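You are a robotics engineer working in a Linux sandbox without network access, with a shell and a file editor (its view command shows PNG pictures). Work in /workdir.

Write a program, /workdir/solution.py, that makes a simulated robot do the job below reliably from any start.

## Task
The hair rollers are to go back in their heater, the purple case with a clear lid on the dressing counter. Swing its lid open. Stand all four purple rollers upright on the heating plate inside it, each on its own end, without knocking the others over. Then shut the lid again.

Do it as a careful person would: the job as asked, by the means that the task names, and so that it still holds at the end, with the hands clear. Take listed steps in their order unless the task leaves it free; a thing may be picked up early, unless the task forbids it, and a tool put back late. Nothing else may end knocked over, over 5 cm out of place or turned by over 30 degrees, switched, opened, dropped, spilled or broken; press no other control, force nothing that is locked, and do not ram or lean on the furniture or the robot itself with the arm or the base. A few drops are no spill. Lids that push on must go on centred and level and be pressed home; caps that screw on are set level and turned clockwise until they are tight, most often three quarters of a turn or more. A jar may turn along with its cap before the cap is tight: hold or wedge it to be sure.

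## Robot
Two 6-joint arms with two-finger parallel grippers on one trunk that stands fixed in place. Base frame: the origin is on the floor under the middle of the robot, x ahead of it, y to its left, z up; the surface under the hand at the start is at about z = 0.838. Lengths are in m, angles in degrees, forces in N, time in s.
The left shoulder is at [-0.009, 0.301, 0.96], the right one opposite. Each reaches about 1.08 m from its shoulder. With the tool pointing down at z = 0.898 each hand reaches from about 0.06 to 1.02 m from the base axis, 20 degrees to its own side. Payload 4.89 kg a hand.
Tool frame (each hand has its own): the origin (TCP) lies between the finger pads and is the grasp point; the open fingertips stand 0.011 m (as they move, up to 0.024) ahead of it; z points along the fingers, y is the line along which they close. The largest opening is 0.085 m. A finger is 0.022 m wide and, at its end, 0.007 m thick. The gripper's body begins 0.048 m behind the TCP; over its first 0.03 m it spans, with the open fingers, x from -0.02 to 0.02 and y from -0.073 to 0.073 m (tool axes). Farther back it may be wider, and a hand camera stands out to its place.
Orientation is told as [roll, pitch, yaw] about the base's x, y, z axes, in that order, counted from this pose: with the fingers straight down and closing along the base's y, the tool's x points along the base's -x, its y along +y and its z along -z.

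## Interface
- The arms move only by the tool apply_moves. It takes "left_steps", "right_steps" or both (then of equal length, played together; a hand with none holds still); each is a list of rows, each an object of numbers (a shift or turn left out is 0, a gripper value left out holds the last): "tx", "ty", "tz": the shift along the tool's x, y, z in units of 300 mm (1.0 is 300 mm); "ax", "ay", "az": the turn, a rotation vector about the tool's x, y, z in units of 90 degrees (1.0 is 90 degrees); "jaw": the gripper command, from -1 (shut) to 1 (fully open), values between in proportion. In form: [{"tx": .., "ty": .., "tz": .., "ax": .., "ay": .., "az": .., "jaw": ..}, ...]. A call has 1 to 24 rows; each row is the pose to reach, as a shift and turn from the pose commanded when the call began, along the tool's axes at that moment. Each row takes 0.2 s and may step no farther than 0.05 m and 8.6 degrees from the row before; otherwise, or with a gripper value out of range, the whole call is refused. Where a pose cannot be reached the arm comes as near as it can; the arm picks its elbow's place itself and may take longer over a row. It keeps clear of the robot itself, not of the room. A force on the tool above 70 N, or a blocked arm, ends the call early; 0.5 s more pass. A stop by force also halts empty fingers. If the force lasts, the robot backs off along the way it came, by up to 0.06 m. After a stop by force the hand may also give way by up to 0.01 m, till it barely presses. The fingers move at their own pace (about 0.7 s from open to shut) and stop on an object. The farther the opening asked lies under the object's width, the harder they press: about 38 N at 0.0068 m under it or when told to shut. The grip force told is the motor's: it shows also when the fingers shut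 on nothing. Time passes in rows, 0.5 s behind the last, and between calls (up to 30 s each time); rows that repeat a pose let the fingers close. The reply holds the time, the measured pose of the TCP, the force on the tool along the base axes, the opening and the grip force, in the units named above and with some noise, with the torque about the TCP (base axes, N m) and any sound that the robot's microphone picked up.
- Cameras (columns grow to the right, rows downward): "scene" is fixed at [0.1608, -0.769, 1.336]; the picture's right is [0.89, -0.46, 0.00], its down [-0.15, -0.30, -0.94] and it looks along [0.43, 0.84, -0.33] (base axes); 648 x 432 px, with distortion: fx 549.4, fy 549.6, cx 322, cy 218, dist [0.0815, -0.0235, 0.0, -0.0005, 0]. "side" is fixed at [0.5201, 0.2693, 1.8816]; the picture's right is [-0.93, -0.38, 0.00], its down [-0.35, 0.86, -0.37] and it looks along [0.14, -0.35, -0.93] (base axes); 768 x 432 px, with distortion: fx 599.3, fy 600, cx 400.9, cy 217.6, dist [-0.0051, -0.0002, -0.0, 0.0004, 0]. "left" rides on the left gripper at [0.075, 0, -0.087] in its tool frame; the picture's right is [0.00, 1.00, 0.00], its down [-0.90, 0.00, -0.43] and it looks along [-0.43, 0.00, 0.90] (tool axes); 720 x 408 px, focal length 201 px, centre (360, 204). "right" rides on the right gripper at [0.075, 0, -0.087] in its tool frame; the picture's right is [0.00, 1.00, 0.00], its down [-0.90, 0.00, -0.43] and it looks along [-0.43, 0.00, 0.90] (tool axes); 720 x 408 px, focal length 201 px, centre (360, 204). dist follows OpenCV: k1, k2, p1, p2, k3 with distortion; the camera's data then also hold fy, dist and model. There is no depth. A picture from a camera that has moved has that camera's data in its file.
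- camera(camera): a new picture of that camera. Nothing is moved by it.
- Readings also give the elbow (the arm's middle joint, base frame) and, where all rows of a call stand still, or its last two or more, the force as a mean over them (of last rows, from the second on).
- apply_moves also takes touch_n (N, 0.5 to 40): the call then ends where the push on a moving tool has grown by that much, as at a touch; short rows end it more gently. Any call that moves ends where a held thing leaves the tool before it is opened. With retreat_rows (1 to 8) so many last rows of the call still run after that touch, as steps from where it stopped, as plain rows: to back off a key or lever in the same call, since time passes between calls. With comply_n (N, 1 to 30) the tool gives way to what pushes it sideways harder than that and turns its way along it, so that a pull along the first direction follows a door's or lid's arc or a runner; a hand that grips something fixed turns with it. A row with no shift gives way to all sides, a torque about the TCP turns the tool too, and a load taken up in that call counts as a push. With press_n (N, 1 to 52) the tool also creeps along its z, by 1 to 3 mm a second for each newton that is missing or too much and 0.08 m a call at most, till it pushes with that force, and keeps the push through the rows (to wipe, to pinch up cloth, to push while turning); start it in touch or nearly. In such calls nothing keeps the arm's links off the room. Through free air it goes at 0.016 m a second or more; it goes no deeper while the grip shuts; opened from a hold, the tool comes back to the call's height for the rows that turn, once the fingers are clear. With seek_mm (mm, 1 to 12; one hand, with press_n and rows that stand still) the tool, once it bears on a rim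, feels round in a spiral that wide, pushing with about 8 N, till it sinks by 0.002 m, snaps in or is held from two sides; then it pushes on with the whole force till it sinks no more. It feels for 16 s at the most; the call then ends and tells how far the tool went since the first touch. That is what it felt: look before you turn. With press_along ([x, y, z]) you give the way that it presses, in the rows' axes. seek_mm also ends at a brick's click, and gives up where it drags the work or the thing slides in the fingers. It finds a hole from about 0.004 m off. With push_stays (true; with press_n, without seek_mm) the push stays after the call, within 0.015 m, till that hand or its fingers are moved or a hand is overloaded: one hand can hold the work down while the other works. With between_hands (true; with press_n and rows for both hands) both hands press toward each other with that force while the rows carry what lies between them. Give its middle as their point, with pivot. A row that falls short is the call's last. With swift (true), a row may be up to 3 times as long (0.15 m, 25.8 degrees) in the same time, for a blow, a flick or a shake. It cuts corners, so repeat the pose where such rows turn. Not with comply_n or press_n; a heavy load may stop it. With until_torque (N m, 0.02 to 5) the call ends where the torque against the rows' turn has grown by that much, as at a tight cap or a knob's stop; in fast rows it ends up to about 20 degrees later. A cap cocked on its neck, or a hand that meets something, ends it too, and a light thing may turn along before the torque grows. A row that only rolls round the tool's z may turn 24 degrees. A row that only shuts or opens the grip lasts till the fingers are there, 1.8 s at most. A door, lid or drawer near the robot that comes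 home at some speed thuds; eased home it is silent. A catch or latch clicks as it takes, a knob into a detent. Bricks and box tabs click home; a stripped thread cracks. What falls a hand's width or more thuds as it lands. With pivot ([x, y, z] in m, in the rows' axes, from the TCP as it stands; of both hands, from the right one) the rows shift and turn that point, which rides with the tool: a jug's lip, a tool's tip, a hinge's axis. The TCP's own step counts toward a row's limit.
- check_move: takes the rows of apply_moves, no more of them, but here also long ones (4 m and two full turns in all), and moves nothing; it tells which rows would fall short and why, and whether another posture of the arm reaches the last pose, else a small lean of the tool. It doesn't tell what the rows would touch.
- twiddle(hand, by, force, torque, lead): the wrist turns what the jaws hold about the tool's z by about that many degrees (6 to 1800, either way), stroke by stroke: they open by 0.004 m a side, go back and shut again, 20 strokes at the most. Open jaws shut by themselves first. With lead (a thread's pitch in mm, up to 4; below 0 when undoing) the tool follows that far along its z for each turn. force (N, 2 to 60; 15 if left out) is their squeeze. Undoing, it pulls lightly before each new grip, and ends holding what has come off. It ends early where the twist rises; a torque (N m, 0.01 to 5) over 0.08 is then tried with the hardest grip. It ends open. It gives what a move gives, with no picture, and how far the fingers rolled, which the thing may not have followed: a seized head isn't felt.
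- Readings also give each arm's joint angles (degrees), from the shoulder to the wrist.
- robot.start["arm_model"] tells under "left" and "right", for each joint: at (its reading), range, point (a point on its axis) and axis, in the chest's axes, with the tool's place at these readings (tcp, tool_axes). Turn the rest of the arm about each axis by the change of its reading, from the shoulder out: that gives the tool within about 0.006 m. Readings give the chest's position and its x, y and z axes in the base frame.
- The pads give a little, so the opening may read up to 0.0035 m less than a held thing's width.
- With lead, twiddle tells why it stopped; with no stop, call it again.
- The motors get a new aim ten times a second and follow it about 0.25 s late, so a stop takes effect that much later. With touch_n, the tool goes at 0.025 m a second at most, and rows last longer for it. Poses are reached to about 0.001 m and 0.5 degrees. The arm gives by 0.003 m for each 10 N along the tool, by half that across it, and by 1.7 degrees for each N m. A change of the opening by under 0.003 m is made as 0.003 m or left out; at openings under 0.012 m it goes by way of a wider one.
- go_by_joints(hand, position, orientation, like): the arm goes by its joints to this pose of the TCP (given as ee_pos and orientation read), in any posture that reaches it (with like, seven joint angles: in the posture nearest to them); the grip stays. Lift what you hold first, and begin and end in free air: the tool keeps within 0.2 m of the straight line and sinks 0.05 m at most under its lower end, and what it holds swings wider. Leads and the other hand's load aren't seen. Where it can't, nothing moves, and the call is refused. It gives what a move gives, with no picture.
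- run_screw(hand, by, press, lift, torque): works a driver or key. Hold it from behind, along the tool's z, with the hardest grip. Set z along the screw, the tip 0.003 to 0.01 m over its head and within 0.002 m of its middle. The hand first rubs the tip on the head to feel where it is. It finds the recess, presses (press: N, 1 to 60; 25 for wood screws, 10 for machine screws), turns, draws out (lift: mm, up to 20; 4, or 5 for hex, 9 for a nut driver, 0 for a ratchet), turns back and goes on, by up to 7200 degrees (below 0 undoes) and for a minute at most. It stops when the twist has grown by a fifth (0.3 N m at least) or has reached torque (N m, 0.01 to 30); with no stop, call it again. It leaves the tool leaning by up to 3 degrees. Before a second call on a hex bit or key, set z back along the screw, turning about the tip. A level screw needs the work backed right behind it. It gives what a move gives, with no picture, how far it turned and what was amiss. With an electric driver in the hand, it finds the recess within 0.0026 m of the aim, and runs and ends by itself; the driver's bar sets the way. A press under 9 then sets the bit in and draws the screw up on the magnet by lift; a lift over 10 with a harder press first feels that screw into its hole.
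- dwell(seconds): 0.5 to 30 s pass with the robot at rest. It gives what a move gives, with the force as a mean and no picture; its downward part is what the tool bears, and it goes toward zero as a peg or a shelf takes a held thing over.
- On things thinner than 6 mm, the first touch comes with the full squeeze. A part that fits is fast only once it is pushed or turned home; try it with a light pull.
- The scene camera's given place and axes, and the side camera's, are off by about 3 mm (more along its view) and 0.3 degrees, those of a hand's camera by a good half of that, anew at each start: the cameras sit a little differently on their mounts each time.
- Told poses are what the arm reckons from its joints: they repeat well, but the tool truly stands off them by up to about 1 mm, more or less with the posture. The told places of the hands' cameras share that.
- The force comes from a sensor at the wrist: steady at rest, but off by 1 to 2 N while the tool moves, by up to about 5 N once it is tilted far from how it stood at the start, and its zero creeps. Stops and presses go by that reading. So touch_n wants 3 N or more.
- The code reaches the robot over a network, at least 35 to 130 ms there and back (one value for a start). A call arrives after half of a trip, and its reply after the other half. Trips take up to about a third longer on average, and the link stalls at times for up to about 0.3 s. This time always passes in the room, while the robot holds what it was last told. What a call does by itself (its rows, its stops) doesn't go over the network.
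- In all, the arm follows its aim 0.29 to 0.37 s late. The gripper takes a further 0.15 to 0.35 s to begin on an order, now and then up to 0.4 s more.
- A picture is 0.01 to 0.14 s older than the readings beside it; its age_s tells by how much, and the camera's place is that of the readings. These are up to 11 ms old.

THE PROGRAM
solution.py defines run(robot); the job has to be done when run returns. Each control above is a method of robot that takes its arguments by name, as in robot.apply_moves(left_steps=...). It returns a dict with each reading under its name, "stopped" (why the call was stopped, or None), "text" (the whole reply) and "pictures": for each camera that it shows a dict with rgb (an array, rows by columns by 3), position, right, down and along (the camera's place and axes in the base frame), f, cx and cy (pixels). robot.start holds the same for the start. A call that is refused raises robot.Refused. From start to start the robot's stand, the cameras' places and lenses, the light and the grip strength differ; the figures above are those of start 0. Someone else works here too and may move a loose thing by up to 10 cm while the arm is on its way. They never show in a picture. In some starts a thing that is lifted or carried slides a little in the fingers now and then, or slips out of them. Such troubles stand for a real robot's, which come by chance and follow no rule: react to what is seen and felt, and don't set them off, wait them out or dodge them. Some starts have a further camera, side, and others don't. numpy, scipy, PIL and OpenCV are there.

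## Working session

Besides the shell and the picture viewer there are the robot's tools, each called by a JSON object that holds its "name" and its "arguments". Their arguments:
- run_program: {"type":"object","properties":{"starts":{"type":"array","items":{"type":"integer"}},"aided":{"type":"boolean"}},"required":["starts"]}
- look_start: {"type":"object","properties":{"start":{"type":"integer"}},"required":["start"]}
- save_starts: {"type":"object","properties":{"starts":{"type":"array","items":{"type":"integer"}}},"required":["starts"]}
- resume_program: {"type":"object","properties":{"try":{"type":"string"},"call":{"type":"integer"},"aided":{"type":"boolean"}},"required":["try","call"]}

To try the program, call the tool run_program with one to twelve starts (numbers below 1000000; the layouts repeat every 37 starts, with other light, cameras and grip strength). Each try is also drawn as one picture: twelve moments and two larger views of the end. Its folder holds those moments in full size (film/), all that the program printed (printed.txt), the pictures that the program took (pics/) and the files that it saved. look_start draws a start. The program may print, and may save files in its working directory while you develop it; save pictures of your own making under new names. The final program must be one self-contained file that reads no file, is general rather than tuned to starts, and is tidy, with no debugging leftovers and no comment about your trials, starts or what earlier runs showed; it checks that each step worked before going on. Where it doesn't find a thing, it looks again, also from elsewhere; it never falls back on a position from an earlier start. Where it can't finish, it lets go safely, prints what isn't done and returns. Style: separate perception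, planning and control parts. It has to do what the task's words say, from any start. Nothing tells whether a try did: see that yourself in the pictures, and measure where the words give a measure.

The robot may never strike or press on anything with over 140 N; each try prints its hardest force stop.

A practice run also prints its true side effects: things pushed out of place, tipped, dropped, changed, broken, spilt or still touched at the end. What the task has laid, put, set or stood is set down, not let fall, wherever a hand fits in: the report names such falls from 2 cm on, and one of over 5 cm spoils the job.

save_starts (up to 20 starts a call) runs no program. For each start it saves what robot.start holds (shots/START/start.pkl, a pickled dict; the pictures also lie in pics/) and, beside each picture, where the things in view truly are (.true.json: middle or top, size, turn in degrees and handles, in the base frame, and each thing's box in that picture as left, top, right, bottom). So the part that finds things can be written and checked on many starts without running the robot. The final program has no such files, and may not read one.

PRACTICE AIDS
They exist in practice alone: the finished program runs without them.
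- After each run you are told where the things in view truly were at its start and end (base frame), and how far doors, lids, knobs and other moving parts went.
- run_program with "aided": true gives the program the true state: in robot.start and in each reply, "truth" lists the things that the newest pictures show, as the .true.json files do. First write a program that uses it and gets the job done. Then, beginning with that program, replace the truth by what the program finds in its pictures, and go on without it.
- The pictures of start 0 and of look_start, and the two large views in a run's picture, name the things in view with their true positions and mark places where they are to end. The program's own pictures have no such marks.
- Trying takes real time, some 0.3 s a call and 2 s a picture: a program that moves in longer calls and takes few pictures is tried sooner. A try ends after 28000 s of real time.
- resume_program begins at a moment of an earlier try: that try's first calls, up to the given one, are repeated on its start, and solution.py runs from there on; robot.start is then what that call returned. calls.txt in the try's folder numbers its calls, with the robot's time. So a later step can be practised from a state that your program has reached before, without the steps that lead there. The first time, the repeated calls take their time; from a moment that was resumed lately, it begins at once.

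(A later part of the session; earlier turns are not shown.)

```bash
cd /workdir && cat src/b_perception.py
```

```text
# =====================================================================================================
# Perception: shapes are fitted to the purple parts of the hand cameras' pictures
# =====================================================================================================

PURPLE = 0.09
FOOT, SKIRT, WALL, RIM, WELL, TAB, ROLLER, GLASS = range(1, 9)

Match = namedtuple("Match", "thing quality")


def purpleness(rgb):
    """About 0.2 on the rollers and the case, about 0 on grey, pink or blue things, in any light."""
    image = cv2.GaussianBlur(rgb.astype(np.float32), (0, 0), 0.8)
    sample = image[::4, ::4].reshape(-1, 3)
    lit = sample[(sample.mean(1) > 60) & (sample.max(1) < 245)]
    if len(lit) > 100:
        image *= np.median(lit.mean(1, keepdims=True) / np.maximum(lit, 1), axis=0)
    red, green, blue = cv2.split(image)
    off_hue = np.maximum(np.abs(red - blue + 5) - 15, 0)
    return np.clip(((red + blue) / 2 - green - 1.5 * off_hue) / (11 * np.sqrt((red + green + blue) / 3 + 8)), 0, 0.22)


class View:
    """A hand camera's picture, with the pose and the opening of that hand."""

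    def __init__(self, picture, tool, opening):
        self.tool, self.opening = tool, opening
        self.camera = Pose(np.array(picture["position"]),
                           np.array([picture[name] for name in ("right", "down", "along")]).T)
        self.focal, self.middle = picture["f"], np.array([picture["cx"], picture["cy"]]) - 0.5
        self.grey = cv2.GaussianBlur(picture["rgb"].astype(np.float32).mean(2), (0, 0), 0.8)
        self.purple = purpleness(picture["rgb"])
        self.clear = ~self.cover([tool.to_world(hull) for hull in finger_hulls(opening)], grow=4)

    def project(self, points):
        local = self.camera.to_local(points)
        return self.middle + self.focal * local[..., :2] / np.maximum(local[..., 2:], 0.005)

    def sample(self, image, points):
        pixels = self.project(points)
        return ndimage.map_coordinates(image, [pixels[..., 1], pixels[..., 0]], order=1)

    def outline(self, hull):
        return cv2.convexHull(np.clip(self.project(hull), -4000, 4000).astype(np.float32))[:, 0]

    def cover(self, hulls, grow=0):
        mask = np.zeros(self.purple.shape, np.uint8)
        for hull in hulls:
            if self.camera.to_local(hull)[:, 2].max() > 0.005:
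                cv2.fillConvexPoly(mask, np.round(self.outline(hull)).astype(np.int32), 1)
        return cv2.dilate(mask, cv2.getStructuringElement(cv2.MORPH_ELLIPSE, (2 * grow + 1,) * 2)) > 0

    def usable(self, case=None, rollers=()):
        """The pixels that neither the fingers nor these purple things take up."""
        taken = self.cover([roller.hull() for roller in rollers], grow=2)
        if case:
            taken |= self.cover([case.body_hull()], grow=3) & ~ndimage.binary_erosion(
                self.cover([case.rim(case.WELL)]), iterations=3, border_value=1)
            taken |= self.cover([case.tab_hull()], grow=3)
        return self.clear & ~taken


class CameraMount:
    """Learns, from the outline of the finger pads, how far a hand camera sits off its told place."""

    OFFSETS = box(*[np.arange(-0.007, 0.0071, 0.001)] * 3)

    def __init__(self):
        self.contrast, self.pictures = np.zeros(len(self.OFFSETS)), 0

    def correct(self, view):
        if abs(view.opening - READY_OPENING) < 0.002 and self.pictures < 8:
            self.learn(view)
        if self.pictures:
            weights = np.exp(3 * (self.contrast - self.contrast.max()) / self.pictures)
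            view.camera = view.camera.shifted(view.tool.axes @ (weights @ self.OFFSETS) / weights.sum())

    def learn(self, view):
        tip, half = tip_reach(view.opening) - 0.0005, view.opening / 2
        edges = [(box(np.linspace(-0.009, 0.009, 12), [half], [tip]), (0, -1, 0)),
                 (box([-0.011], [half], tip - np.linspace(0.003, 0.033, 12)), (-1, -1, 0)),
                 (box([0.011], half + np.linspace(0.0003, 0.0025, 3), [tip]), (0, 0, 1))]
        steps = []
        for (points, outward), side in itertools.product(edges, (1, -1)):
            beside, on_pad = (view.sample(view.grey, view.tool.to_world(
                (points + np.multiply(outward, gap)) * [1, side, 1] - self.OFFSETS[:, None]))
                for gap in (0.0006, -0.0006))
            steps.append(beside - on_pad)
        steps = np.hstack(steps)
        contrast = (steps / np.sqrt(np.abs(steps) + 10)).mean(1)
        if contrast.max() > 3.5:
            self.contrast += contrast
            self.pictures += 1


class Patch:
    """The part of a view around a thing, in which the thing is drawn and compared with the picture."""

    FINE = 3

    def __init__(self, view, usable, layers, margin=12):
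        pixels = np.vstack([view.project(hull) for label, hull in layers if label != GLASS])
        self.view = view
        self.low, high = (np.clip(corner, 0, usable.shape[::-1]).astype(int)
                          for corner in (pixels.min(0) - margin, pixels.max(0) + margin))
        window = np.s_[self.low[1]:high[1], self.low[0]:high[0]]
        self.purple, self.weight = view.purple[window], usable[window].astype(np.float32)

    def labels(self, layers):
        canvas = np.zeros(np.multiply(self.purple.shape, self.FINE), np.uint8)
        for label, hull in layers:
            corners = np.round(((self.view.outline(hull) - self.low + 0.5) * self.FINE - 0.5) * 16).astype(np.int32)
            if label == GLASS:
                canvas |= cv2.fillConvexPoly(np.zeros_like(canvas), corners, GLASS, shift=4)
            else:
                cv2.fillConvexPoly(canvas, corners, label, shift=4)
        return canvas

    def soften(self, image, blur):
        return cv2.GaussianBlur(image * self.weight, (0, 0), blur).ravel()

    def draw(self, labels, levels, blur):
        image = cv2.resize(levels[labels], self.purple.shape[::-1], interpolation=cv2.INTER_AREA)
        return self.soften(cv2.GaussianBlur(image, (0, 0), 1.0), blur)

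    def compare(self, layers, blur, trials=()):
        """What the drawing leaves unexplained when each layer is given the purpleness that suits it best,
        and how the drawing changes between each pair of trial drawings."""
        labels, seen = self.labels(layers), self.soften(self.purple, blur)
        present = np.flatnonzero(np.bincount(labels[::2, ::2].ravel()))
        areas = np.array([self.draw(labels, row, blur) for row in np.eye(16, dtype=np.float32)[present]])
        to_levels = np.linalg.solve(areas @ areas.T + 0.5 * np.eye(len(present)), areas).astype(np.float32)
        levels = np.zeros(16, np.float32)
        levels[present] = to_levels @ seen
        slopes = np.array([self.draw(self.labels(more), levels, blur) - self.draw(self.labels(less), levels, blur)
                           for more, less in trials]).reshape(len(trials), len(seen)) / 2
        return seen - levels[present] @ areas, slopes - slopes @ to_levels.T @ areas


def fit_shape(sights, layers_of, guess, steps, blurs=(4, 3, 2, 1.5, 1, 1), stiffness=0.02):
    """Gauss-Newton fit of a drawn shape to (view, usable pixels) pairs; gives its parameters and how well it fits."""
    guess, steps = np.array(guess, float), np.array(steps, float)
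    patches = [Patch(view, usable, layers_of(guess)) for view, usable in sights]
    patches = [patch for patch in patches if patch.weight.sum() > 100]
    values = guess
    for blur in blurs:
        normal, pull = stiffness ** 2 * np.eye(len(guess)), stiffness ** 2 * (guess - values) / steps
        trials = [(layers_of(values + step), layers_of(values - step)) for step in np.diag(steps)]
        for patch in patches:
            rest, slopes = patch.compare(layers_of(values), blur, trials)
            trusted = slopes / (1 + (rest / 0.06) ** 2)
            normal, pull = normal + trusted @ slopes.T, pull + trusted @ rest
        values = values + steps * np.clip(np.linalg.solve(normal, pull), -8, 8)
    misfit = spread = 1e-6
    for patch in patches:
        misfit += np.sum(patch.compare(layers_of(values), 1.0)[0] ** 2)
        spread += np.sum(patch.soften(patch.purple - np.average(patch.purple, weights=patch.weight), 1.0) ** 2)
    return values, 1 - misfit / spread


def case_layers(case):
    return [(FOOT, case.body_hull(0.003)), (SKIRT, case.body_hull(0.016)), (WALL, case.body_hull(0.035)),
            (RIM, case.rim(case.TOP)), (WELL, case.rim(case.WELL)), (GLASS, case.lid_hull()), (TAB, case.tab_hull())]


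def roller_layers(roller, core):
    """The pins make the core look thinner or thicker with the background; the ends are a little wider."""
    end, flange = roller.LENGTH / 2, max(core, 0.0143)
    return [(ROLLER, roller.hull(core))] + [(ROLLER, roller.rings(flange, (side * end, side * (end - 0.003))))
                                            for side in (1, -1)]


def find_case(views, near, reach, rollers=()):
    """The case within reach of where it is thought to be, or None. The lid's angle is taken as given."""
    front = -Case.BODY[0]
    purple = np.vstack([box([front], np.linspace(-0.09, 0.09, 7), (0.025, 0.045, 0.065)),
                        rounded_rectangle(0.065, 0.116, 0.03, Case.RIM_Z)[::2],
                        box(np.linspace(-0.03, 0.03, 4), (-0.116, 0.116), [Case.RIM_Z])])
    plain = np.vstack([box([front - 0.02], np.linspace(-0.09, 0.09, 7), [0.0]),
                       box(np.linspace(-0.06, 0.06, 5), (-0.15, 0.15), [Case.RIM_Z]),
                       box((-0.03, 0.0, 0.03), np.linspace(-0.08, 0.08, 4), [Case.RIM_Z])])
    sights = [(view, view.usable(rollers=rollers)) for view in views]
    votes = [(view, cv2.GaussianBlur((np.minimum(view.purple, 0.1) - 0.04) * usable, (0, 0), 2)) for view, usable in sights]
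    spread, yaws = np.arange(-reach, reach + 0.001, 0.01), near.yaw + np.arange(-30, 31, 7.5)
    places = box(near.x + spread, near.y + spread, [COUNTER_Z])
    scores = np.array([sum(weight * view.sample(vote, places[:, None] + points @ turn("z", yaw).T).mean(1)
                           for view, vote in votes for weight, points in ((1, purple), (-0.5, plain))) for yaw in yaws])
    for _ in range(3):
        turned, place = np.unravel_index(scores.argmax(), scores.shape)
        if scores[turned, place] < 0.015:
            break
        guess = Case(*places[place, :2], yaws[turned], near.lid)
        contents = guess.rim((0.048, 0.095, 0.02))
        values, quality = fit_shape([(view, usable & ~view.cover([contents])) for view, usable in sights],
                                    lambda v: case_layers(Case(*v, near.lid)), guess[:3], (0.001, 0.001, 0.5))
        if quality > 0.6:
            return Match(Case(*values, near.lid), quality)
        scores[:, np.linalg.norm(places - places[place], axis=1) < 0.06] = 0
    return None


def find_lid(views, case, rollers=()):
    """The case with its lid at the angle at which the tab shows, or None."""
    reach = np.linspace(*case.TAB_REACH, 5)[1:-1]
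    on_tab, beside = box(-reach, np.linspace(-0.016, 0.016, 5), [0.004]), box(-reach, (-0.03, -0.026, 0.026, 0.03), [0.004])

    def contrast(angle):
        frame = case._replace(lid=angle).lid_frame
        return sum(view.sample(view.purple * view.clear, frame.to_world(on_tab)).mean()
                   - view.sample(view.purple * view.clear, frame.to_world(beside)).mean() for view in views)

    best = max(np.arange(0.0, 108.0), key=contrast)
    if contrast(best) < 0.05:
        return None
    sideways = case.frame.axes[:, 1]

    def case_of(values):
        return Case(case.x + values[1] * sideways[0], case.y + values[1] * sideways[1], case.yaw, values[0])

    sights = [(view, view.usable(rollers=rollers) & view.cover([case_of([best, 0]).tab_hull()], grow=10)) for view in views]
    values, _ = fit_shape(sights, lambda v: case_layers(case_of(v)), [best, 0], [0.5, 0.001], blurs=(2, 1.5, 1, 1))
    return case_of(values)


def fit_roller(sights, guess, standing):
    """Refines a roller: where it stands, or else its whole pose."""
    frame = guess.frame

    def roller_of(values):
        if standing:
            return Roller(guess.centre + [*values[1:], 0.0], UP)
        return Roller(guess.centre + values[1:4], unit(frame.axes @ [*values[4:], 1.0]))

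    steps = [0.0004] + ([0.001] * 2 if standing else [0.001] * 3 + [0.04] * 2)
    values, quality = fit_shape(sights, lambda v: roller_layers(roller_of(v), 0.014 + np.clip(v[0], -0.002, 0.002)),
                                np.zeros(len(steps)), steps)
    return Match(roller_of(values), quality)


def roller_guess(sights, case, places):
    """The standing or lying roller for which the most purple speaks, or None."""
    votes = [(view, (np.clip((view.purple - PURPLE) / 0.03, -2, 1) * usable).astype(np.float32))
             for view, usable in sights]
    lying = [(turn("z", yaw)[:, 0], Roller.RADIUS) for yaw in range(0, 180, 15)]
    floors = np.c_[places, case.floor_at(np.c_[places, np.zeros(len(places))])]
    guesses = []
    for axis, height in [(UP, Roller.LENGTH / 2)] + lying:
        centres = floors + height * UP
        centres = centres[sum(view.sample(vote, centres) for view, vote in votes) >= 0]
        body = Roller(np.zeros(3), axis).rings(0.011, np.linspace(-0.027, 0.027, 5), count=6)
        centres = centres[sum(view.sample(vote, centres[:, None] + body[::4]).mean(1) for view, vote in votes) > 0]
        if len(centres):
            score = sum(view.sample(vote, centres[:, None] + body).mean(1) for view, vote in votes) / len(votes)
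            guesses.append(Match(Roller(centres[score.argmax()], axis), score.max() + 0.1 * axis[2]))
    best = max(guesses, key=lambda guess: guess.quality, default=None)
    return best.thing if best and best.quality > 0.3 else None


def best_roller(sights, case, guess):
    """The roller near the guess: a standing one, unless a tilted one explains the pictures clearly better."""
    tilted = fit_roller(sights, guess, standing=False)
    foot = tilted.thing.centre
    standing = fit_roller(sights, Roller.standing(foot[0], foot[1], case.floor_at(foot)), standing=True)
    differs = tilted.thing.tilt > 12 or abs(foot[2] - standing.thing.centre[2]) > 0.01
    return tilted if differs and 1 - tilted.quality < 0.7 * (1 - standing.quality) else standing


def find_rollers(views, case, low, high, ignore=()):
    """The rollers whose middles lie in that rectangle, standing or not."""
    places = box(np.arange(low[0], high[0], 0.004), np.arange(low[1], high[1], 0.004), [0.0])
    places = places[(case.outside(case.BODY, places) > 0.01) | (case.outside(case.WELL, places) < -0.01), :2]

    def sights_without(others):
        return [(view, view.usable(case, [*ignore, *others])) for view in views]

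    candidates = []
    for _ in range(ROLLER_COUNT + 2):
        sights = sights_without(candidates)
        guess = roller_guess(sights, case, places)
        if guess is None:
            break
        candidates.append(fit_roller(sights, guess, standing=guess.tilt < 1).thing)
    found = []
    for index, candidate in enumerate(candidates):
        match = best_roller(sights_without(candidates[:index] + candidates[index + 1:]), case, candidate)
        candidates[index] = match.thing
        if match.quality > 0.7:
            found.append(match.thing)
        QS.append(match.quality)
    return found


def find_held_roller(view, case, expected, others):
    """The roller between the fingers; it can have slid along the pads or turned between them."""
    along_pads = view.tool.axes[:, [0, 2]]

    def roller_of(values):
        swing = Rotation.from_rotvec(view.tool.axes[:, 1] * values[2], degrees=True)
        return Roller(expected.centre + along_pads @ values[:2], swing.apply(expected.axis))

    values, quality = fit_shape([(view, view.usable(case, others))], lambda v: roller_layers(roller_of(v), 0.0131),
                                np.zeros(3), (0.001, 0.001, 1.5), stiffness=0.05)
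    return Match(roller_of(values), quality)

QS=[]
```

```bash
cd /workdir && cat src/c_planning.py src/d_control.py
```

```text
# =====================================================================================================
# Planning: where the hand goes; nothing here touches the robot
# =====================================================================================================

OPEN_ANGLE = 100.0
CARRY_PITCH = 20.0
CARRY_HEIGHT = 0.175
RELEASE_OPENING = 0.044
SLOTS = ((0.024, -0.063), (0.024, 0.021), (-0.024, -0.021), (-0.024, 0.063))

Grasp = namedtuple("Grasp", "pose opening")


def tool_axes(pitch, yaw):
    """Fingers down and leaning by pitch toward the heading yaw; the camera is on the side they lean away from."""
    return turn("yz", [-pitch, yaw]) @ FINGERS_DOWN


def beside_case(case, local, pitch):
    return Pose(case.frame.to_world(local), tool_axes(pitch, case.yaw))


def parking_pose(name):
    side = 1 if name == "left" else -1
    return Pose(np.array([0.42, side * 0.48, COUNTER_Z + 0.38]), tool_axes(0, 0))


def case_viewpoint(case, sideways):
    """Looks into the case from outside the lid's sweep."""
    return beside_case(case, (-0.065, sideways, 0.225), 15)


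def tab_grip(case):
    """The pads pinch the tab's side edges. The hand hardly turns with the lid: the tab pivots between the pads."""
    share = case.lid / OPEN_ANGLE
    axes = tool_axes(45 - 9.5 * share, case.yaw)
    pinch = case.lid_frame.to_world([-0.150 - 0.001 * share ** 2, 0, 0.004 + 0.0025 * share])
    return Pose(pinch - axes @ [-0.005, 0, 0.0218], axes)


def tab_standoff(case, sideways=0.0):
    away = np.array([-0.065, sideways, np.interp(case.lid, (0, OPEN_ANGLE), (0.06, 0.02))])
    return tab_grip(case).shifted(case.frame.axes @ away)


def lid_swing(case, angle):
    steps = int(abs(angle - case.lid) / 4) + 1
    return [tab_grip(case._replace(lid=lid)) for lid in np.linspace(case.lid, angle, steps + 1)[1:]]


def hand_points(opening):
    """Points all over the fingers, the gripper's body and its camera, in the tool frame."""
    tip, half = tip_reach(opening), opening / 2
    finger = np.vstack([box(np.linspace(-0.011, 0.011, 4), (half, half + 0.007), np.linspace(tip, tip - 0.0375, 5)),
                        box((-0.007, 0.007), [half + 0.014], (tip - 0.015, tip - 0.026)),
                        box((-0.014, 0, 0.014), (half + 0.01, half + 0.024), (tip - 0.04, tip - 0.05)),
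                        box((-0.02, 0, 0.02), np.linspace(0, 0.05 + 0.55 * half, 6), (-0.05, -0.075))])
    body = box(np.linspace(-0.05, 0.038, 6), np.linspace(-0.038, 0.038, 5), (-0.087, -0.12, -0.16))
    camera = box(np.linspace(0.05, 0.097, 4), np.linspace(-0.03, 0.03, 5), (-0.087, -0.117))
    return np.vstack([finger, finger * [1, -1, 1], body, camera])


def clearance(pose, opening, things):
    """The least distance from the hand to these things, at that pose and on the way down to it."""
    points = pose.to_world(hand_points(opening))
    points = np.vstack([points + height * UP for height in (0, 0.015, 0.03, 0.05)])
    return min((thing.distance(points).min() for thing in things), default=1.0)


def grip_on(roller, axes, depth):
    """Takes the roller near its upper end, which is the one that its axis points to."""
    return Pose(roller.centre + 0.012 * roller.axis - depth * axes[:, 2], axes)


def standing_grasps(roller, case, others):
    """Ways to take a standing roller from above, the best first."""
    rated = []
    for yaw, opening in itertools.product(range(-90, 91, 15), (READY_OPENING, RELEASE_OPENING)):
        pose = grip_on(roller, tool_axes(CARRY_PITCH, case.yaw + yaw), 0.008)
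        room = clearance(pose, opening, [case, *others])
        if room > 0.001:
            rated.append((min(room, 0.012) + 0.2 * opening - abs(yaw) * 2e-5, Grasp(pose, opening)))
    return [grasp for _, grasp in sorted(rated, key=lambda pair: -pair[0])]


def setting_pose(held, spot, yaw):
    """The hand's pose at which the roller that it holds (given in the tool frame) stands on the spot."""
    axes = tool_axes(np.degrees(np.arctan2(-held.axis[0], -held.axis[2])), yaw)
    return Pose(spot + Roller.LENGTH / 2 * UP - axes @ held.centre, axes)


def choose_slot(case, held, inside):
    """Where on the plate the held roller goes: the next place of a zigzag, else wherever there is most room."""
    def room(slot):
        spot = case.frame.to_world([*slot, case.PLATE_Z])
        body = Roller.standing(*spot).rings(Roller.RADIUS, (-0.015, 0, 0.015, 0.03))
        return min(clearance(setting_pose(held, spot, case.yaw), RELEASE_OPENING, [case, *inside]),
                   *(thing.distance(body).min() for thing in [case, *inside]))

    slot = next((slot for slot in SLOTS if room(slot) > 0.008), None)
    if slot is None:
        slot = max(itertools.product((0.032, 0.024, 0, -0.024, -0.032), np.arange(-0.07, 0.071, 0.01)), key=room)
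    return case.frame.to_world([*slot, case.PLATE_Z]) if room(slot) > 0.002 else None


def counter_lookouts(case):
    """Pairs of poses from which the counter is searched, the likeliest places first."""
    places = [(-0.27, 0), (-0.14, 0), (-0.4, 0), (-0.27, -0.28), (-0.27, 0.2), (-0.14, -0.2), (-0.14, 0.2)]
    return [[beside_case(case._replace(yaw=0), (x, y + sideways, 0.27), 0) for sideways in (-0.06, 0.06)] for x, y in places]


# =====================================================================================================
# Control: moving a hand and taking its pictures
# =====================================================================================================

class Trouble(Exception):
    """A step did not work out; the job looks again and goes on from what it sees."""


def line(start, goal, step, step_angle=7.0):
    rotation = Rotation.from_matrix(start.axes.T @ goal.axes).as_rotvec()
    count = int(max(np.linalg.norm(goal.position - start.position) / step,
                    np.degrees(np.linalg.norm(rotation)) / step_angle)) + 1
    return [Pose(start.position + share * (goal.position - start.position),
                 start.axes @ Rotation.from_rotvec(share * rotation).as_matrix())
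            for share in np.arange(1, count + 1) / count]


class Hand:
    MOST_ROWS = 24

    def __init__(self, robot, name, readings):
        self.robot, self.name, self.readings = robot, name, readings
        self.mount = CameraMount()

    @property
    def pose(self):
        return Pose(np.array(self.readings[self.name + "_ee_pos"]),
                    turn("xyz", self.readings[self.name + "_orientation"]) @ FINGERS_DOWN)

    @property
    def opening(self):
        return self.readings[self.name + "_opening"]

    def distance_to(self, goal):
        return np.linalg.norm(goal.position - self.pose.position)

    def view_of(self, reply):
        view = View(reply["pictures"][self.name], self.pose, self.opening)
        self.mount.correct(view)
        return view

    def look(self):
        return self.view_of(self.robot.camera(camera=self.name))

    def send(self, rows, **options):
        self.readings.update(self.robot.apply_moves(**{self.name + "_steps": rows}, **options))
        return self.readings["stopped"]

    def play(self, poses, opening=None, **options):
        """Goes through the poses; tells why it stopped early, if it did."""
        for first in range(0, len(poses), self.MOST_ROWS):
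            here, rows = self.pose, []
            for pose in poses[first:first + self.MOST_ROWS]:
                shift = here.to_local(pose.position) / 0.3
                rotation = Rotation.from_matrix(here.axes.T @ pose.axes).as_rotvec(degrees=True) / 90
                rows.append(dict(zip(("tx", "ty", "tz", "ax", "ay", "az"), map(float, [*shift, *rotation]))))
            if opening is not None:
                rows[0]["jaw"] = self.jaw(opening)
            if self.send(rows, **options):
                return self.readings["stopped"]
        return None

    def follow(self, poses, opening=None):
        stopped = self.play(poses, opening)
        if stopped or self.distance_to(poses[-1]) > 0.008:
            raise Trouble(f"the {self.name} hand did not get where it should ({stopped or 'out of reach'})")

    def move(self, *goals, opening=None, step=0.035):
        """Straight from goal to goal, through free air."""
        self.follow([pose for start, goal in zip((self.pose, *goals), goals) for pose in line(start, goal, step)], opening)

    def travel(self, goal, opening=None):
        """Up, across and down, so as to pass over what stands on the counter."""
        corners = [pose.shifted(max(COUNTER_Z + CARRY_HEIGHT - pose.position[2], 0) * UP) for pose in (self.pose, goal)]
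        if self.distance_to(corners[0]) > 0.002:
            self.move(corners[0], step=0.025)
        self.move(corners[1], goal, opening=opening)

    def feel_toward(self, goal, force=4.0, step=0.005):
        """Goes slowly toward the goal; tells whether something stopped it. A touch has to repeat to count."""
        last = None
        for _ in range(6):
            if not self.play(line(self.pose, goal, step), touch_n=force) or self.distance_to(goal) < 0.001:
                return False
            if last is not None and self.distance_to(last) < 0.002:
                break
            last = self.pose
        return True

    def press_down(self, force):
        self.send([{}] * 10, press_n=force, press_along=[float(part) for part in -self.pose.axes[2]])

    @staticmethod
    def jaw(opening):
        return float(2 * opening / FULL_OPENING - 1)

    def set_opening(self, opening):
        self.send([{"jaw": self.jaw(opening)}])

    def holds(self, width):
        return abs(self.opening - width) < 0.004 and self.readings[self.name + "_finger_force"] > 5
```

```bash
cd /workdir && cat src/e_job.py src/z_dev.py
```

```text
# =====================================================================================================
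# The job
# =====================================================================================================

def carried(rollers, source, target):
    """The rollers after the frame that they ride on has gone from source to target."""
    return [Roller(target.to_world(source.to_local(roller.centre)), target.axes @ source.axes.T @ roller.axis)
            for roller in rollers]


WORLD = Pose(np.zeros(3), np.eye(3))


class Job:
    MOST_ROUNDS = 30

    def __init__(self, robot):
        readings = dict(robot.start)
        self.robot = robot
        self.hands = {name: Hand(robot, name, readings) for name in ("left", "right")}
        self.hand = None
        self.case = None
        self.inside = []
        self.held = None
        self.origin = None
        self.done = False

    def run(self):
        for _ in range(self.MOST_ROUNDS):
            try:
                self.next_step()
            except Trouble as trouble:
                print("Looking again:", trouble)
                self.back_off()
            if self.done:
                break
        self.hand.travel(parking_pose(self.hand.name))
        print("Done." if self.done else "Not done.")

    def next_step(self):
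        if self.held:
            return self.put_in_case()
        self.inspect_case()
        if sum(roller.tilt < 1 for roller in self.inside) == ROLLER_COUNT:
            return self.shut_lid()
        if self.case.lid < OPEN_ANGLE - 10:
            return self.swing_lid(OPEN_ANGLE)
        rollers = self.search_counter()
        standing = [roller for roller in rollers if roller.tilt < 1]
        if not standing:
            raise Trouble("no standing roller")
        self.pick(min(standing, key=lambda roller: np.linalg.norm(roller.centre - self.case.frame.position)), rollers)

    def back_off(self):
        if self.held and not self.hand.holds(2 * Roller.RADIUS):
            self.held = None

    def use_hand(self, name):
        if self.hand is not self.hands[name]:
            other = self.hands["left" if name == "right" else "right"]
            other.travel(parking_pose(other.name), READY_OPENING)
            self.hand = self.hands[name]

    def look_from(self, pose):
        self.hand.travel(pose, None if self.held else READY_OPENING)
        return self.hand.look()

    def search_case(self):
        anywhere = Case(0.75, 0.0, 0.0, self.case.lid if self.case else 0.0)
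        if self.hand is None:
            match = find_case([hand.view_of(self.robot.start) for hand in self.hands.values()], anywhere, 0.4)
            if match:
                return match.thing
            self.use_hand("right")
        for y in (0.0, -0.25, 0.2):
            match = find_case([self.look_from(Pose(np.array([0.55, y, COUNTER_Z + 0.33]), tool_axes(20, 0)))], anywhere, 0.4)
            if match:
                return match.thing
        raise Trouble("the case is not to be seen")

    def inspect_case(self):
        """Finds the case and the rollers in it afresh."""
        if self.case is None:
            self.case = self.search_case()
        if self.hand is None:
            self.use_hand("left" if self.case.y > 0 else "right")
        for _ in range(3):
            views = [self.look_from(case_viewpoint(self.case, sideways)) for sideways in (0.045, -0.045)]
            match = find_case(views, self.case, 0.13)
            case = match.thing if match else self.search_case()
            moved, self.case = np.hypot(case.x - self.case.x, case.y - self.case.y), case
            if match and moved < 0.02:
                break
        else:
            raise Trouble("the case is not seen well")
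        if case.lid > OPEN_ANGLE - 10:
            corners = case.rim(case.BODY)
            self.inside = [roller for roller in find_rollers(views, case, corners.min(0), corners.max(0)) if case.holds(roller)]

    def measure_lid(self):
        views = []
        for sideways in (0.06, -0.06) if self.case.lid > 45 else (0.0,):
            self.hand.move(tab_standoff(self.case, sideways), opening=READY_OPENING)
            views.append(self.hand.look())
        seen = find_lid(views, self.case, self.inside)
        if seen is None:
            raise Trouble("the lid's tab is not to be seen")
        self.case = self.case._replace(lid=seen.lid if seen.lid > 3 else 0.0)

    def swing_lid(self, angle):
        hand = self.hand
        self.measure_lid()
        hand.move(tab_standoff(self.case))
        blocked = hand.feel_toward(tab_grip(self.case))
        if not blocked:
            hand.set_opening(0)
        if blocked or not hand.holds(Case.TAB_WIDTH):
            hand.set_opening(READY_OPENING)
            hand.move(tab_standoff(self.case))
            raise Trouble("the tab was missed")
        hand.follow(lid_swing(self.case, angle))
        self.case = self.case._replace(lid=angle)
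        hand.set_opening(READY_OPENING)
        hand.move(tab_standoff(self.case), step=0.02)
        self.measure_lid()

    def shut_lid(self):
        hand = self.hand
        self.swing_lid(0.5)
        above = beside_case(self.case, (-0.03, 0, 0.2), CARRY_PITCH)
        hand.travel(above, 0.0)
        hand.feel_toward(above.shifted(-0.07 * UP))
        print('TOUCH', self.case.frame.to_local(hand.pose.position))
        hand.press_down(8)
        print('PRESS', self.case.frame.to_local(hand.pose.position))
        hand.move(above)
        self.inspect_case()
        self.done = True

    def search_counter(self):
        for poses in counter_lookouts(self.case):
            views = [self.look_from(pose) for pose in poses]
            middle = views[0].camera.position / 2 + views[1].camera.position / 2
            rollers = find_rollers(views, self.case, middle - [0.15, 0.3, 0], middle + [0.22, 0.3, 0], self.inside)
            rollers = [roller for roller in rollers if not self.case.holds(roller)]
            if rollers:
                return rollers
        raise Trouble("no more rollers are to be seen")

    def pick(self, roller, rollers):
        hand = self.hand
        others = [other for other in rollers if other is not roller] + self.inside
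        grasps = standing_grasps(roller, self.case, others)
        if not grasps:
            raise Trouble("there is no room to take the roller")
        pose, opening = grasps[0]
        for height in (0.06, 0.0):
            if height:
                hand.travel(pose.shifted(height * UP), opening)
            elif hand.feel_toward(pose):
                raise Trouble("something is in the fingers' way")
            view = hand.look()
            seen = fit_roller([(view, view.usable(self.case, others))], roller, standing=True)
            if seen.quality < 0.6 or np.linalg.norm(seen.thing.centre - roller.centre) > 0.006:
                raise Trouble("the roller is no longer where it was")
            if height:
                pose, roller = pose.shifted(seen.thing.centre - roller.centre), seen.thing
        hand.set_opening(0)
        if not hand.holds(2 * Roller.RADIUS):
            hand.set_opening(opening)
            raise Trouble("the roller was missed")
        held, = carried([roller], hand.pose, WORLD)
        self.held, self.origin = Roller(held.centre * [1, 0, 1], held.axis), hand.pose
        hand.travel(hand.pose.shifted(0.125 * UP))
        self.check_held(hand.look(), others)

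    def check_held(self, view, others):
        expected, = carried([self.held], WORLD, view.tool)
        seen = find_held_roller(view, self.case, expected, others)
        return seen

    def put_in_case(self):
        hand = self.hand
        view = self.look_from(beside_case(self.case, (-0.06, 0, 0.19), CARRY_PITCH))
        match = find_case([view], self.case, 0.13, carried([self.held], WORLD, view.tool) + self.inside)
        if match is None:
            raise Trouble("the case is not seen well")
        self.inside, self.case = carried(self.inside, self.case.frame, match.thing.frame), match.thing
        self.check_held(view, self.inside)
        spot = choose_slot(self.case, self.held, self.inside)
        if spot is None:
            raise Trouble("there is no room on the plate")
        pose = setting_pose(self.held, spot, self.case.yaw)
        hand.travel(pose.shifted(0.025 * UP))
        touched = hand.feel_toward(pose.shifted(-0.015 * UP), 3.5, 0.003)
        print('SET', touched, np.round((hand.pose.position - pose.position) * 1000, 1))
        hand.set_opening(RELEASE_OPENING)
        self.held = None
        hand.move(hand.pose.shifted(0.06 * UP), step=0.02)


def run(robot):
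    Job(robot).run()


# ---- development wrapper (never part of the final program)
import pickle as _pickle, time as _time, traceback as _tb, sys as _sys
_LOG=[];_F=open('trace.txt','w')
def _say(*a): print(*a,file=_F,flush=True)
def _short(x):
    if isinstance(x,Match): return f'{_short(x.thing)} q={x.quality:.2f}'
    if isinstance(x,Case): return 'Case(%.4f %.4f %.1f %.1f)'%tuple(x)
    if isinstance(x,Roller): return f'R({np.round(x.centre,4).tolist()} t={x.tilt:.0f}'+(f' {np.round(x.axis,2).tolist()})' if x.tilt>0.1 else ')')
    if isinstance(x,list): return '['+', '.join(map(_short,x))+']'
    return str(x)
def _truth(t):
    if not isinstance(t,list): return ''
    return 'TRUE '+' '.join((f"R{x['centre']}t{x['tilt']}"+(f"y{x['yaw']}" if x['tilt'] else '')) if x['name']=='heated roller' else f"C{x['centre'][:2]}y{x['yaw']+90:.0f}" if x['name']=='heated roller set' else f"L{x['now']}" for x in t if x['name'] in('heated roller','heated roller set','heated roller set lid'))
class _Spy:
    def __init__(s,r): s._r=r;s.start=r.start;s.Refused=r.Refused;s.last=r.start;s.n=0
    def __getattr__(s,name):
        f=getattr(s._r,name)
        def call(**k):
            who=[fr.name for fr in _tb.extract_stack()[:-1] if fr.name in Job.__dict__ and fr.name not in('run','next_step','look_from')]
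            r=f(**k);s.n+=1
            if name=='camera':
                _LOG.append(('.'.join(who),k['camera'],r['pictures'][k['camera']],r.get('truth'),{a:b for a,b in s.last.items() if a not in('pictures','truth')}))
                _say(s.n,'pic',len(_LOG)-1,'.'.join(who),_truth(r.get('truth')))
            elif name=='check_move': _say(s.n,'check',r['text'][:300])
            else:
                s.last=r;h='left' if 'left_steps' in k or k.get('hand')=='left' else 'right'
                _say(s.n,'  ',h[0],r['clock'],r[h+'_ee_pos'],r[h+'_orientation'],'F',r[h+'_force'],'op',r[h+'_opening'],r[h+'_finger_force'],{a:b for a,b in k.items() if 'steps' not in a and a!='press_along'} or '',(r['stopped'] or '')[:110],[l for l in r['text'].split('\n') if 'sound' in l.lower() or 'short' in l.lower()] or '')
            return r
        return call
def _wrap(name):
    f=globals()[name]
    def g(*a,**k):
        t=_time.time();r=f(*a,**k)
        if name!='fit_roller' or _tb.extract_stack()[-2].name in Job.__dict__: _say('      ',name,_short(r),('exp '+_short(a[2])) if name=='find_held_roller' else '',('Q',np.round(QS,2).tolist()) if name=='find_rollers' and 'QS' in globals() else '','%.1fs'%(_time.time()-t))
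        if name=='find_rollers' and 'QS' in globals(): QS.clear()
        return r
    globals()[name]=g
for _n in ['find_case','find_lid','find_rollers','fit_roller','find_held_roller']:
    if _n in globals(): _wrap(_n)
_print=print
def print(*a,**k):
    _print(*a,**k)
    if 'file' not in k: _print('>>>',*a,file=_F,flush=True)
_run=run
def run(robot):
    try: _run(_Spy(robot))
    finally:
        _pickle.dump(_LOG,open('log.pkl','wb'))
```

{"name": "run_program", "arguments": {"starts": [0,1,2], "aided": true}}

```text
start 0: the program ran to its end; ended at 483 s after 370 calls; force stops 0; side effects: none; picture: runs/007_start0/film.png
truly, at the start (base frame, m): heated roller set lid middle [0.849, -0.07, 0.952], turned to -0.0 degrees (shut 0.0, open 105.0); heated roller middle [0.515, 0.081, 0.87], turned -90.0 degrees; roller set's heating plate top [0.85, -0.07, 0.873], turned -90.0 degrees; heated roller middle [0.515, -0.019, 0.87], turned -90.0 degrees; heated roller middle [0.515, -0.119, 0.87], turned -90.0 degrees; heated roller middle [0.455, -0.199, 0.87], turned -90.0 degrees; steamer nozzle middle [0.746, -0.35, 1.003], turned to -0.0 degrees (shut 0.0, open 30.0); silver bangle middle [0.63, -0.17, 0.842], turned -90.0 degrees
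truly, at the end (base frame, m): heated roller set lid middle [0.86, -0.075, 0.952], turned to -0.0 degrees (shut 0.0, open 105.0); heated roller middle [0.885, -0.054, 0.905], turned -90.0 degrees; roller set's heating plate top [0.861, -0.075, 0.873], turned -92.0 degrees; heated roller middle [0.839, -0.011, 0.905], turned -90.0 degrees; heated roller middle [0.882, -0.139, 0.905], turned -90.0 degrees; heated roller middle [0.836, -0.095, 0.905], turned -90.0 degrees; wax pot's bail middle [0.625, -0.58, 0.899], turned to -0.0 degrees (shut 0.0, open 180.0); steamer nozzle middle [0.746, -0.35, 1.003], turned to -0.0 degrees (shut 0.0, open 30.0); wax pot middle [0.66, -0.58, 0.871], turned -90.0 degrees
truly, parts that move: heated roller set lid turns from 0 (shut) to 105 (open) degrees: -0 at the start, -0 to 102.9 on the way, -0 at the end; steamer nozzle turns from 0 (shut) to 30 (open) degrees: -0 at the start, -0 to -0 on the way, -0 at the end; heated roller set switch turns from 0 (shut) to 14 (open) degrees: -0 at the start, -0 to -0 on the way, -0 at the end; ultrasonic cleaner lid turns from 0 (shut) to 105 (open) degrees: -0 at the start, -0 to -0 on the way, -0 at the end; ultrasonic cleaner start button slides from 0 (shut) to 2 (open) mm: -0 at the start, -0 to -0 on the way, -0 at the end; facial steamer power button slides from 0 (shut) to 2 (open) mm: -0 at the start, -0 to -0 on the way, -0 at the end; UV steriliser start button slides from 0 (shut) to 2 (open) mm: -0 at the start, -0 to -0 on the way, -0 at the end; UV steriliser lid turns from 0 (shut) to 105 (open) degrees: -0 at the start, -0 to -0 on the way, -0 at the end
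Looking again: the tab was missed
SET True [-0.3 -0.1  0.7]
SET True [-0.4  0.3  0.3]
SET True [-0.1 -0.5  0.1]
SET True [-0.6 -0.3  0. ]
Looking again: the tab was missed
TOUCH [-0.02986055  0.00015582  0.1549    ]
PRESS [-0.02966893  0.00036386  0.1548    ]
Done.

start 1: the program ran to its end; ended at 695 s after 541 calls; force stops 0; side effects: none; picture: runs/007_start1/film.png
truly, at the start (base frame, m): heated roller set lid middle [0.849, 0.03, 0.952], turned to -0.0 degrees (shut 0.0, open 105.0); heated roller middle [0.515, 0.181, 0.87], turned -90.0 degrees; roller set's heating plate top [0.85, 0.03, 0.873], turned -90.0 degrees; heated roller middle [0.515, 0.081, 0.87], turned -90.0 degrees; heated roller middle [0.515, -0.019, 0.87], turned -90.0 degrees; heated roller middle [0.455, -0.099, 0.87], turned -90.0 degrees; steamer nozzle middle [0.746, -0.25, 1.003], turned to -0.0 degrees (shut 0.0, open 30.0); UV steriliser start button middle [0.593, 0.25, 0.868], slid to -0.0 (shut 0.0, open 0.002); UV steriliser lid middle [0.649, 0.32, 0.905], turned to -0.0 degrees (shut 0.0, open 105.0); silver bangle middle [0.63, -0.07, 0.842], turned -90.0 degrees; facial steamer power button middle [0.771, -0.25, 0.928], slid to -0.0 (shut 0.0, open 0.002); dental retainer middle [0.691, -0.136, 0.844], turned -70.0 degrees
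truly, at the end (base frame, m): heated roller set lid middle [0.977, 0.032, 0.98], turned to 99.5 degrees (shut 0.0, open 105.0); heated roller middle [0.515, 0.181, 0.87], turned -90.0 degrees; roller set's heating plate top [0.855, 0.03, 0.873], turned -89.0 degrees; heated roller middle [0.515, 0.081, 0.87], turned -90.0 degrees; heated roller middle [0.515, -0.019, 0.87], turned -90.0 degrees; heated roller middle [0.455, -0.099, 0.87], turned -90.0 degrees; wax pot's bail middle [0.625, -0.48, 0.899], turned to -0.0 degrees (shut 0.0, open 180.0); UV steriliser lid middle [0.649, 0.32, 0.905], turned to -0.0 degrees (shut 0.0, open 105.0); wax pot middle [0.66, -0.48, 0.871], turned -90.0 degrees
truly, parts that move: heated roller set lid turns from 0 (shut) to 105 (open) degrees: -0 at the start, -0 to 102 on the way, 99.5 at the end; steamer nozzle turns from 0 (shut) to 30 (open) degrees: -0 at the start, -0 to -0 on the way, -0 at the end; UV steriliser start button slides from 0 (shut) to 2 (open) mm: -0 at the start, -0 to -0 on the way, -0 at the end; UV steriliser lid turns from 0 (shut) to 105 (open) degrees: -0 at the start, -0 to -0 on the way, -0 at the end; facial steamer power button slides from 0 (shut) to 2 (open) mm: -0 at the start, -0 to -0 on the way, -0 at the end; wax pot's bail turns from 0 (shut) to 180 (open) degrees: -0 at the start, -0 to -0 on the way, -0 at the end; heated roller set switch turns from 0 (shut) to 14 (open) degrees: -0 at the start, -0 to -0 on the way, -0 at the end; ultrasonic cleaner lid turns from 0 (shut) to 105 (open) degrees: -0 at the start, -0 to -0 on the way, -0 at the end
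Not done.

start 2: the program ran to its end; ended at 679 s after 541 calls; force stops 0; side effects: none; picture: runs/007_start2/film.png
truly, at the start (base frame, m): heated roller set lid middle [0.849, -0.02, 0.952], turned to -0.0 degrees (shut 0.0, open 105.0); heated roller middle [0.515, 0.131, 0.87], turned -90.0 degrees; roller set's heating plate top [0.85, -0.02, 0.873], turned -90.0 degrees; heated roller middle [0.515, 0.031, 0.87], turned -90.0 degrees; heated roller middle [0.515, -0.069, 0.87], turned -90.0 degrees; heated roller middle [0.455, -0.149, 0.87], turned -90.0 degrees; steamer nozzle middle [0.746, -0.3, 1.003], turned to -0.0 degrees (shut 0.0, open 30.0); UV steriliser lid middle [0.649, 0.27, 0.905], turned to -0.0 degrees (shut 0.0, open 105.0); UV steriliser start button middle [0.593, 0.2, 0.868], slid to -0.0 (shut 0.0, open 0.002); silver bangle middle [0.63, -0.12, 0.842], turned -90.0 degrees; UV steriliser middle [0.65, 0.27, 0.868], turned -90.0 degrees
truly, at the end (base frame, m): heated roller set lid middle [0.972, -0.036, 0.98], turned to 99.4 degrees (shut 0.0, open 105.0); heated roller middle [0.515, 0.131, 0.87], turned -90.0 degrees; roller set's heating plate top [0.851, -0.028, 0.873], turned -94.0 degrees; heated roller middle [0.515, 0.031, 0.87], turned -90.0 degrees; heated roller middle [0.515, -0.069, 0.87], turned -90.0 degrees; heated roller middle [0.455, -0.149, 0.87], turned -90.0 degrees; wax pot's bail middle [0.625, -0.53, 0.899], turned to -0.0 degrees (shut 0.0, open 180.0); steamer nozzle middle [0.746, -0.3, 1.003], turned to -0.0 degrees (shut 0.0, open 30.0); wax pot middle [0.66, -0.53, 0.871], turned -90.0 degrees; UV steriliser lid middle [0.649, 0.27, 0.905], turned to -0.0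 degrees (shut 0.0, open 105.0)
truly, parts that move: heated roller set lid turns from 0 (shut) to 105 (open) degrees: -0 at the start, -0 to 102.7 on the way, 99.4 at the end; steamer nozzle turns from 0 (shut) to 30 (open) degrees: -0 at the start, -0 to -0 on the way, -0 at the end; UV steriliser lid turns from 0 (shut) to 105 (open) degrees: -0 at the start, -0 to -0 on the way, -0 at the end; UV steriliser start button slides from 0 (shut) to 2 (open) mm: -0 at the start, -0 to -0 on the way, -0 at the end; heated roller set switch turns from 0 (shut) to 14 (open) degrees: -0 at the start, -0 to -0 on the way, -0 at the end; ultrasonic cleaner lid turns from 0 (shut) to 105 (open) degrees: -0 at the start, -0 to -0 on the way, -0 at the end; ultrasonic cleaner start button slides from 0 (shut) to 2 (open) mm: -0 at the start, -0 to -0 on the way, -0 at the end; facial steamer power button slides from 0 (shut) to 2 (open) mm: -0 at the start, -0 to -0 on the way, -0 at the end
Not done.
```

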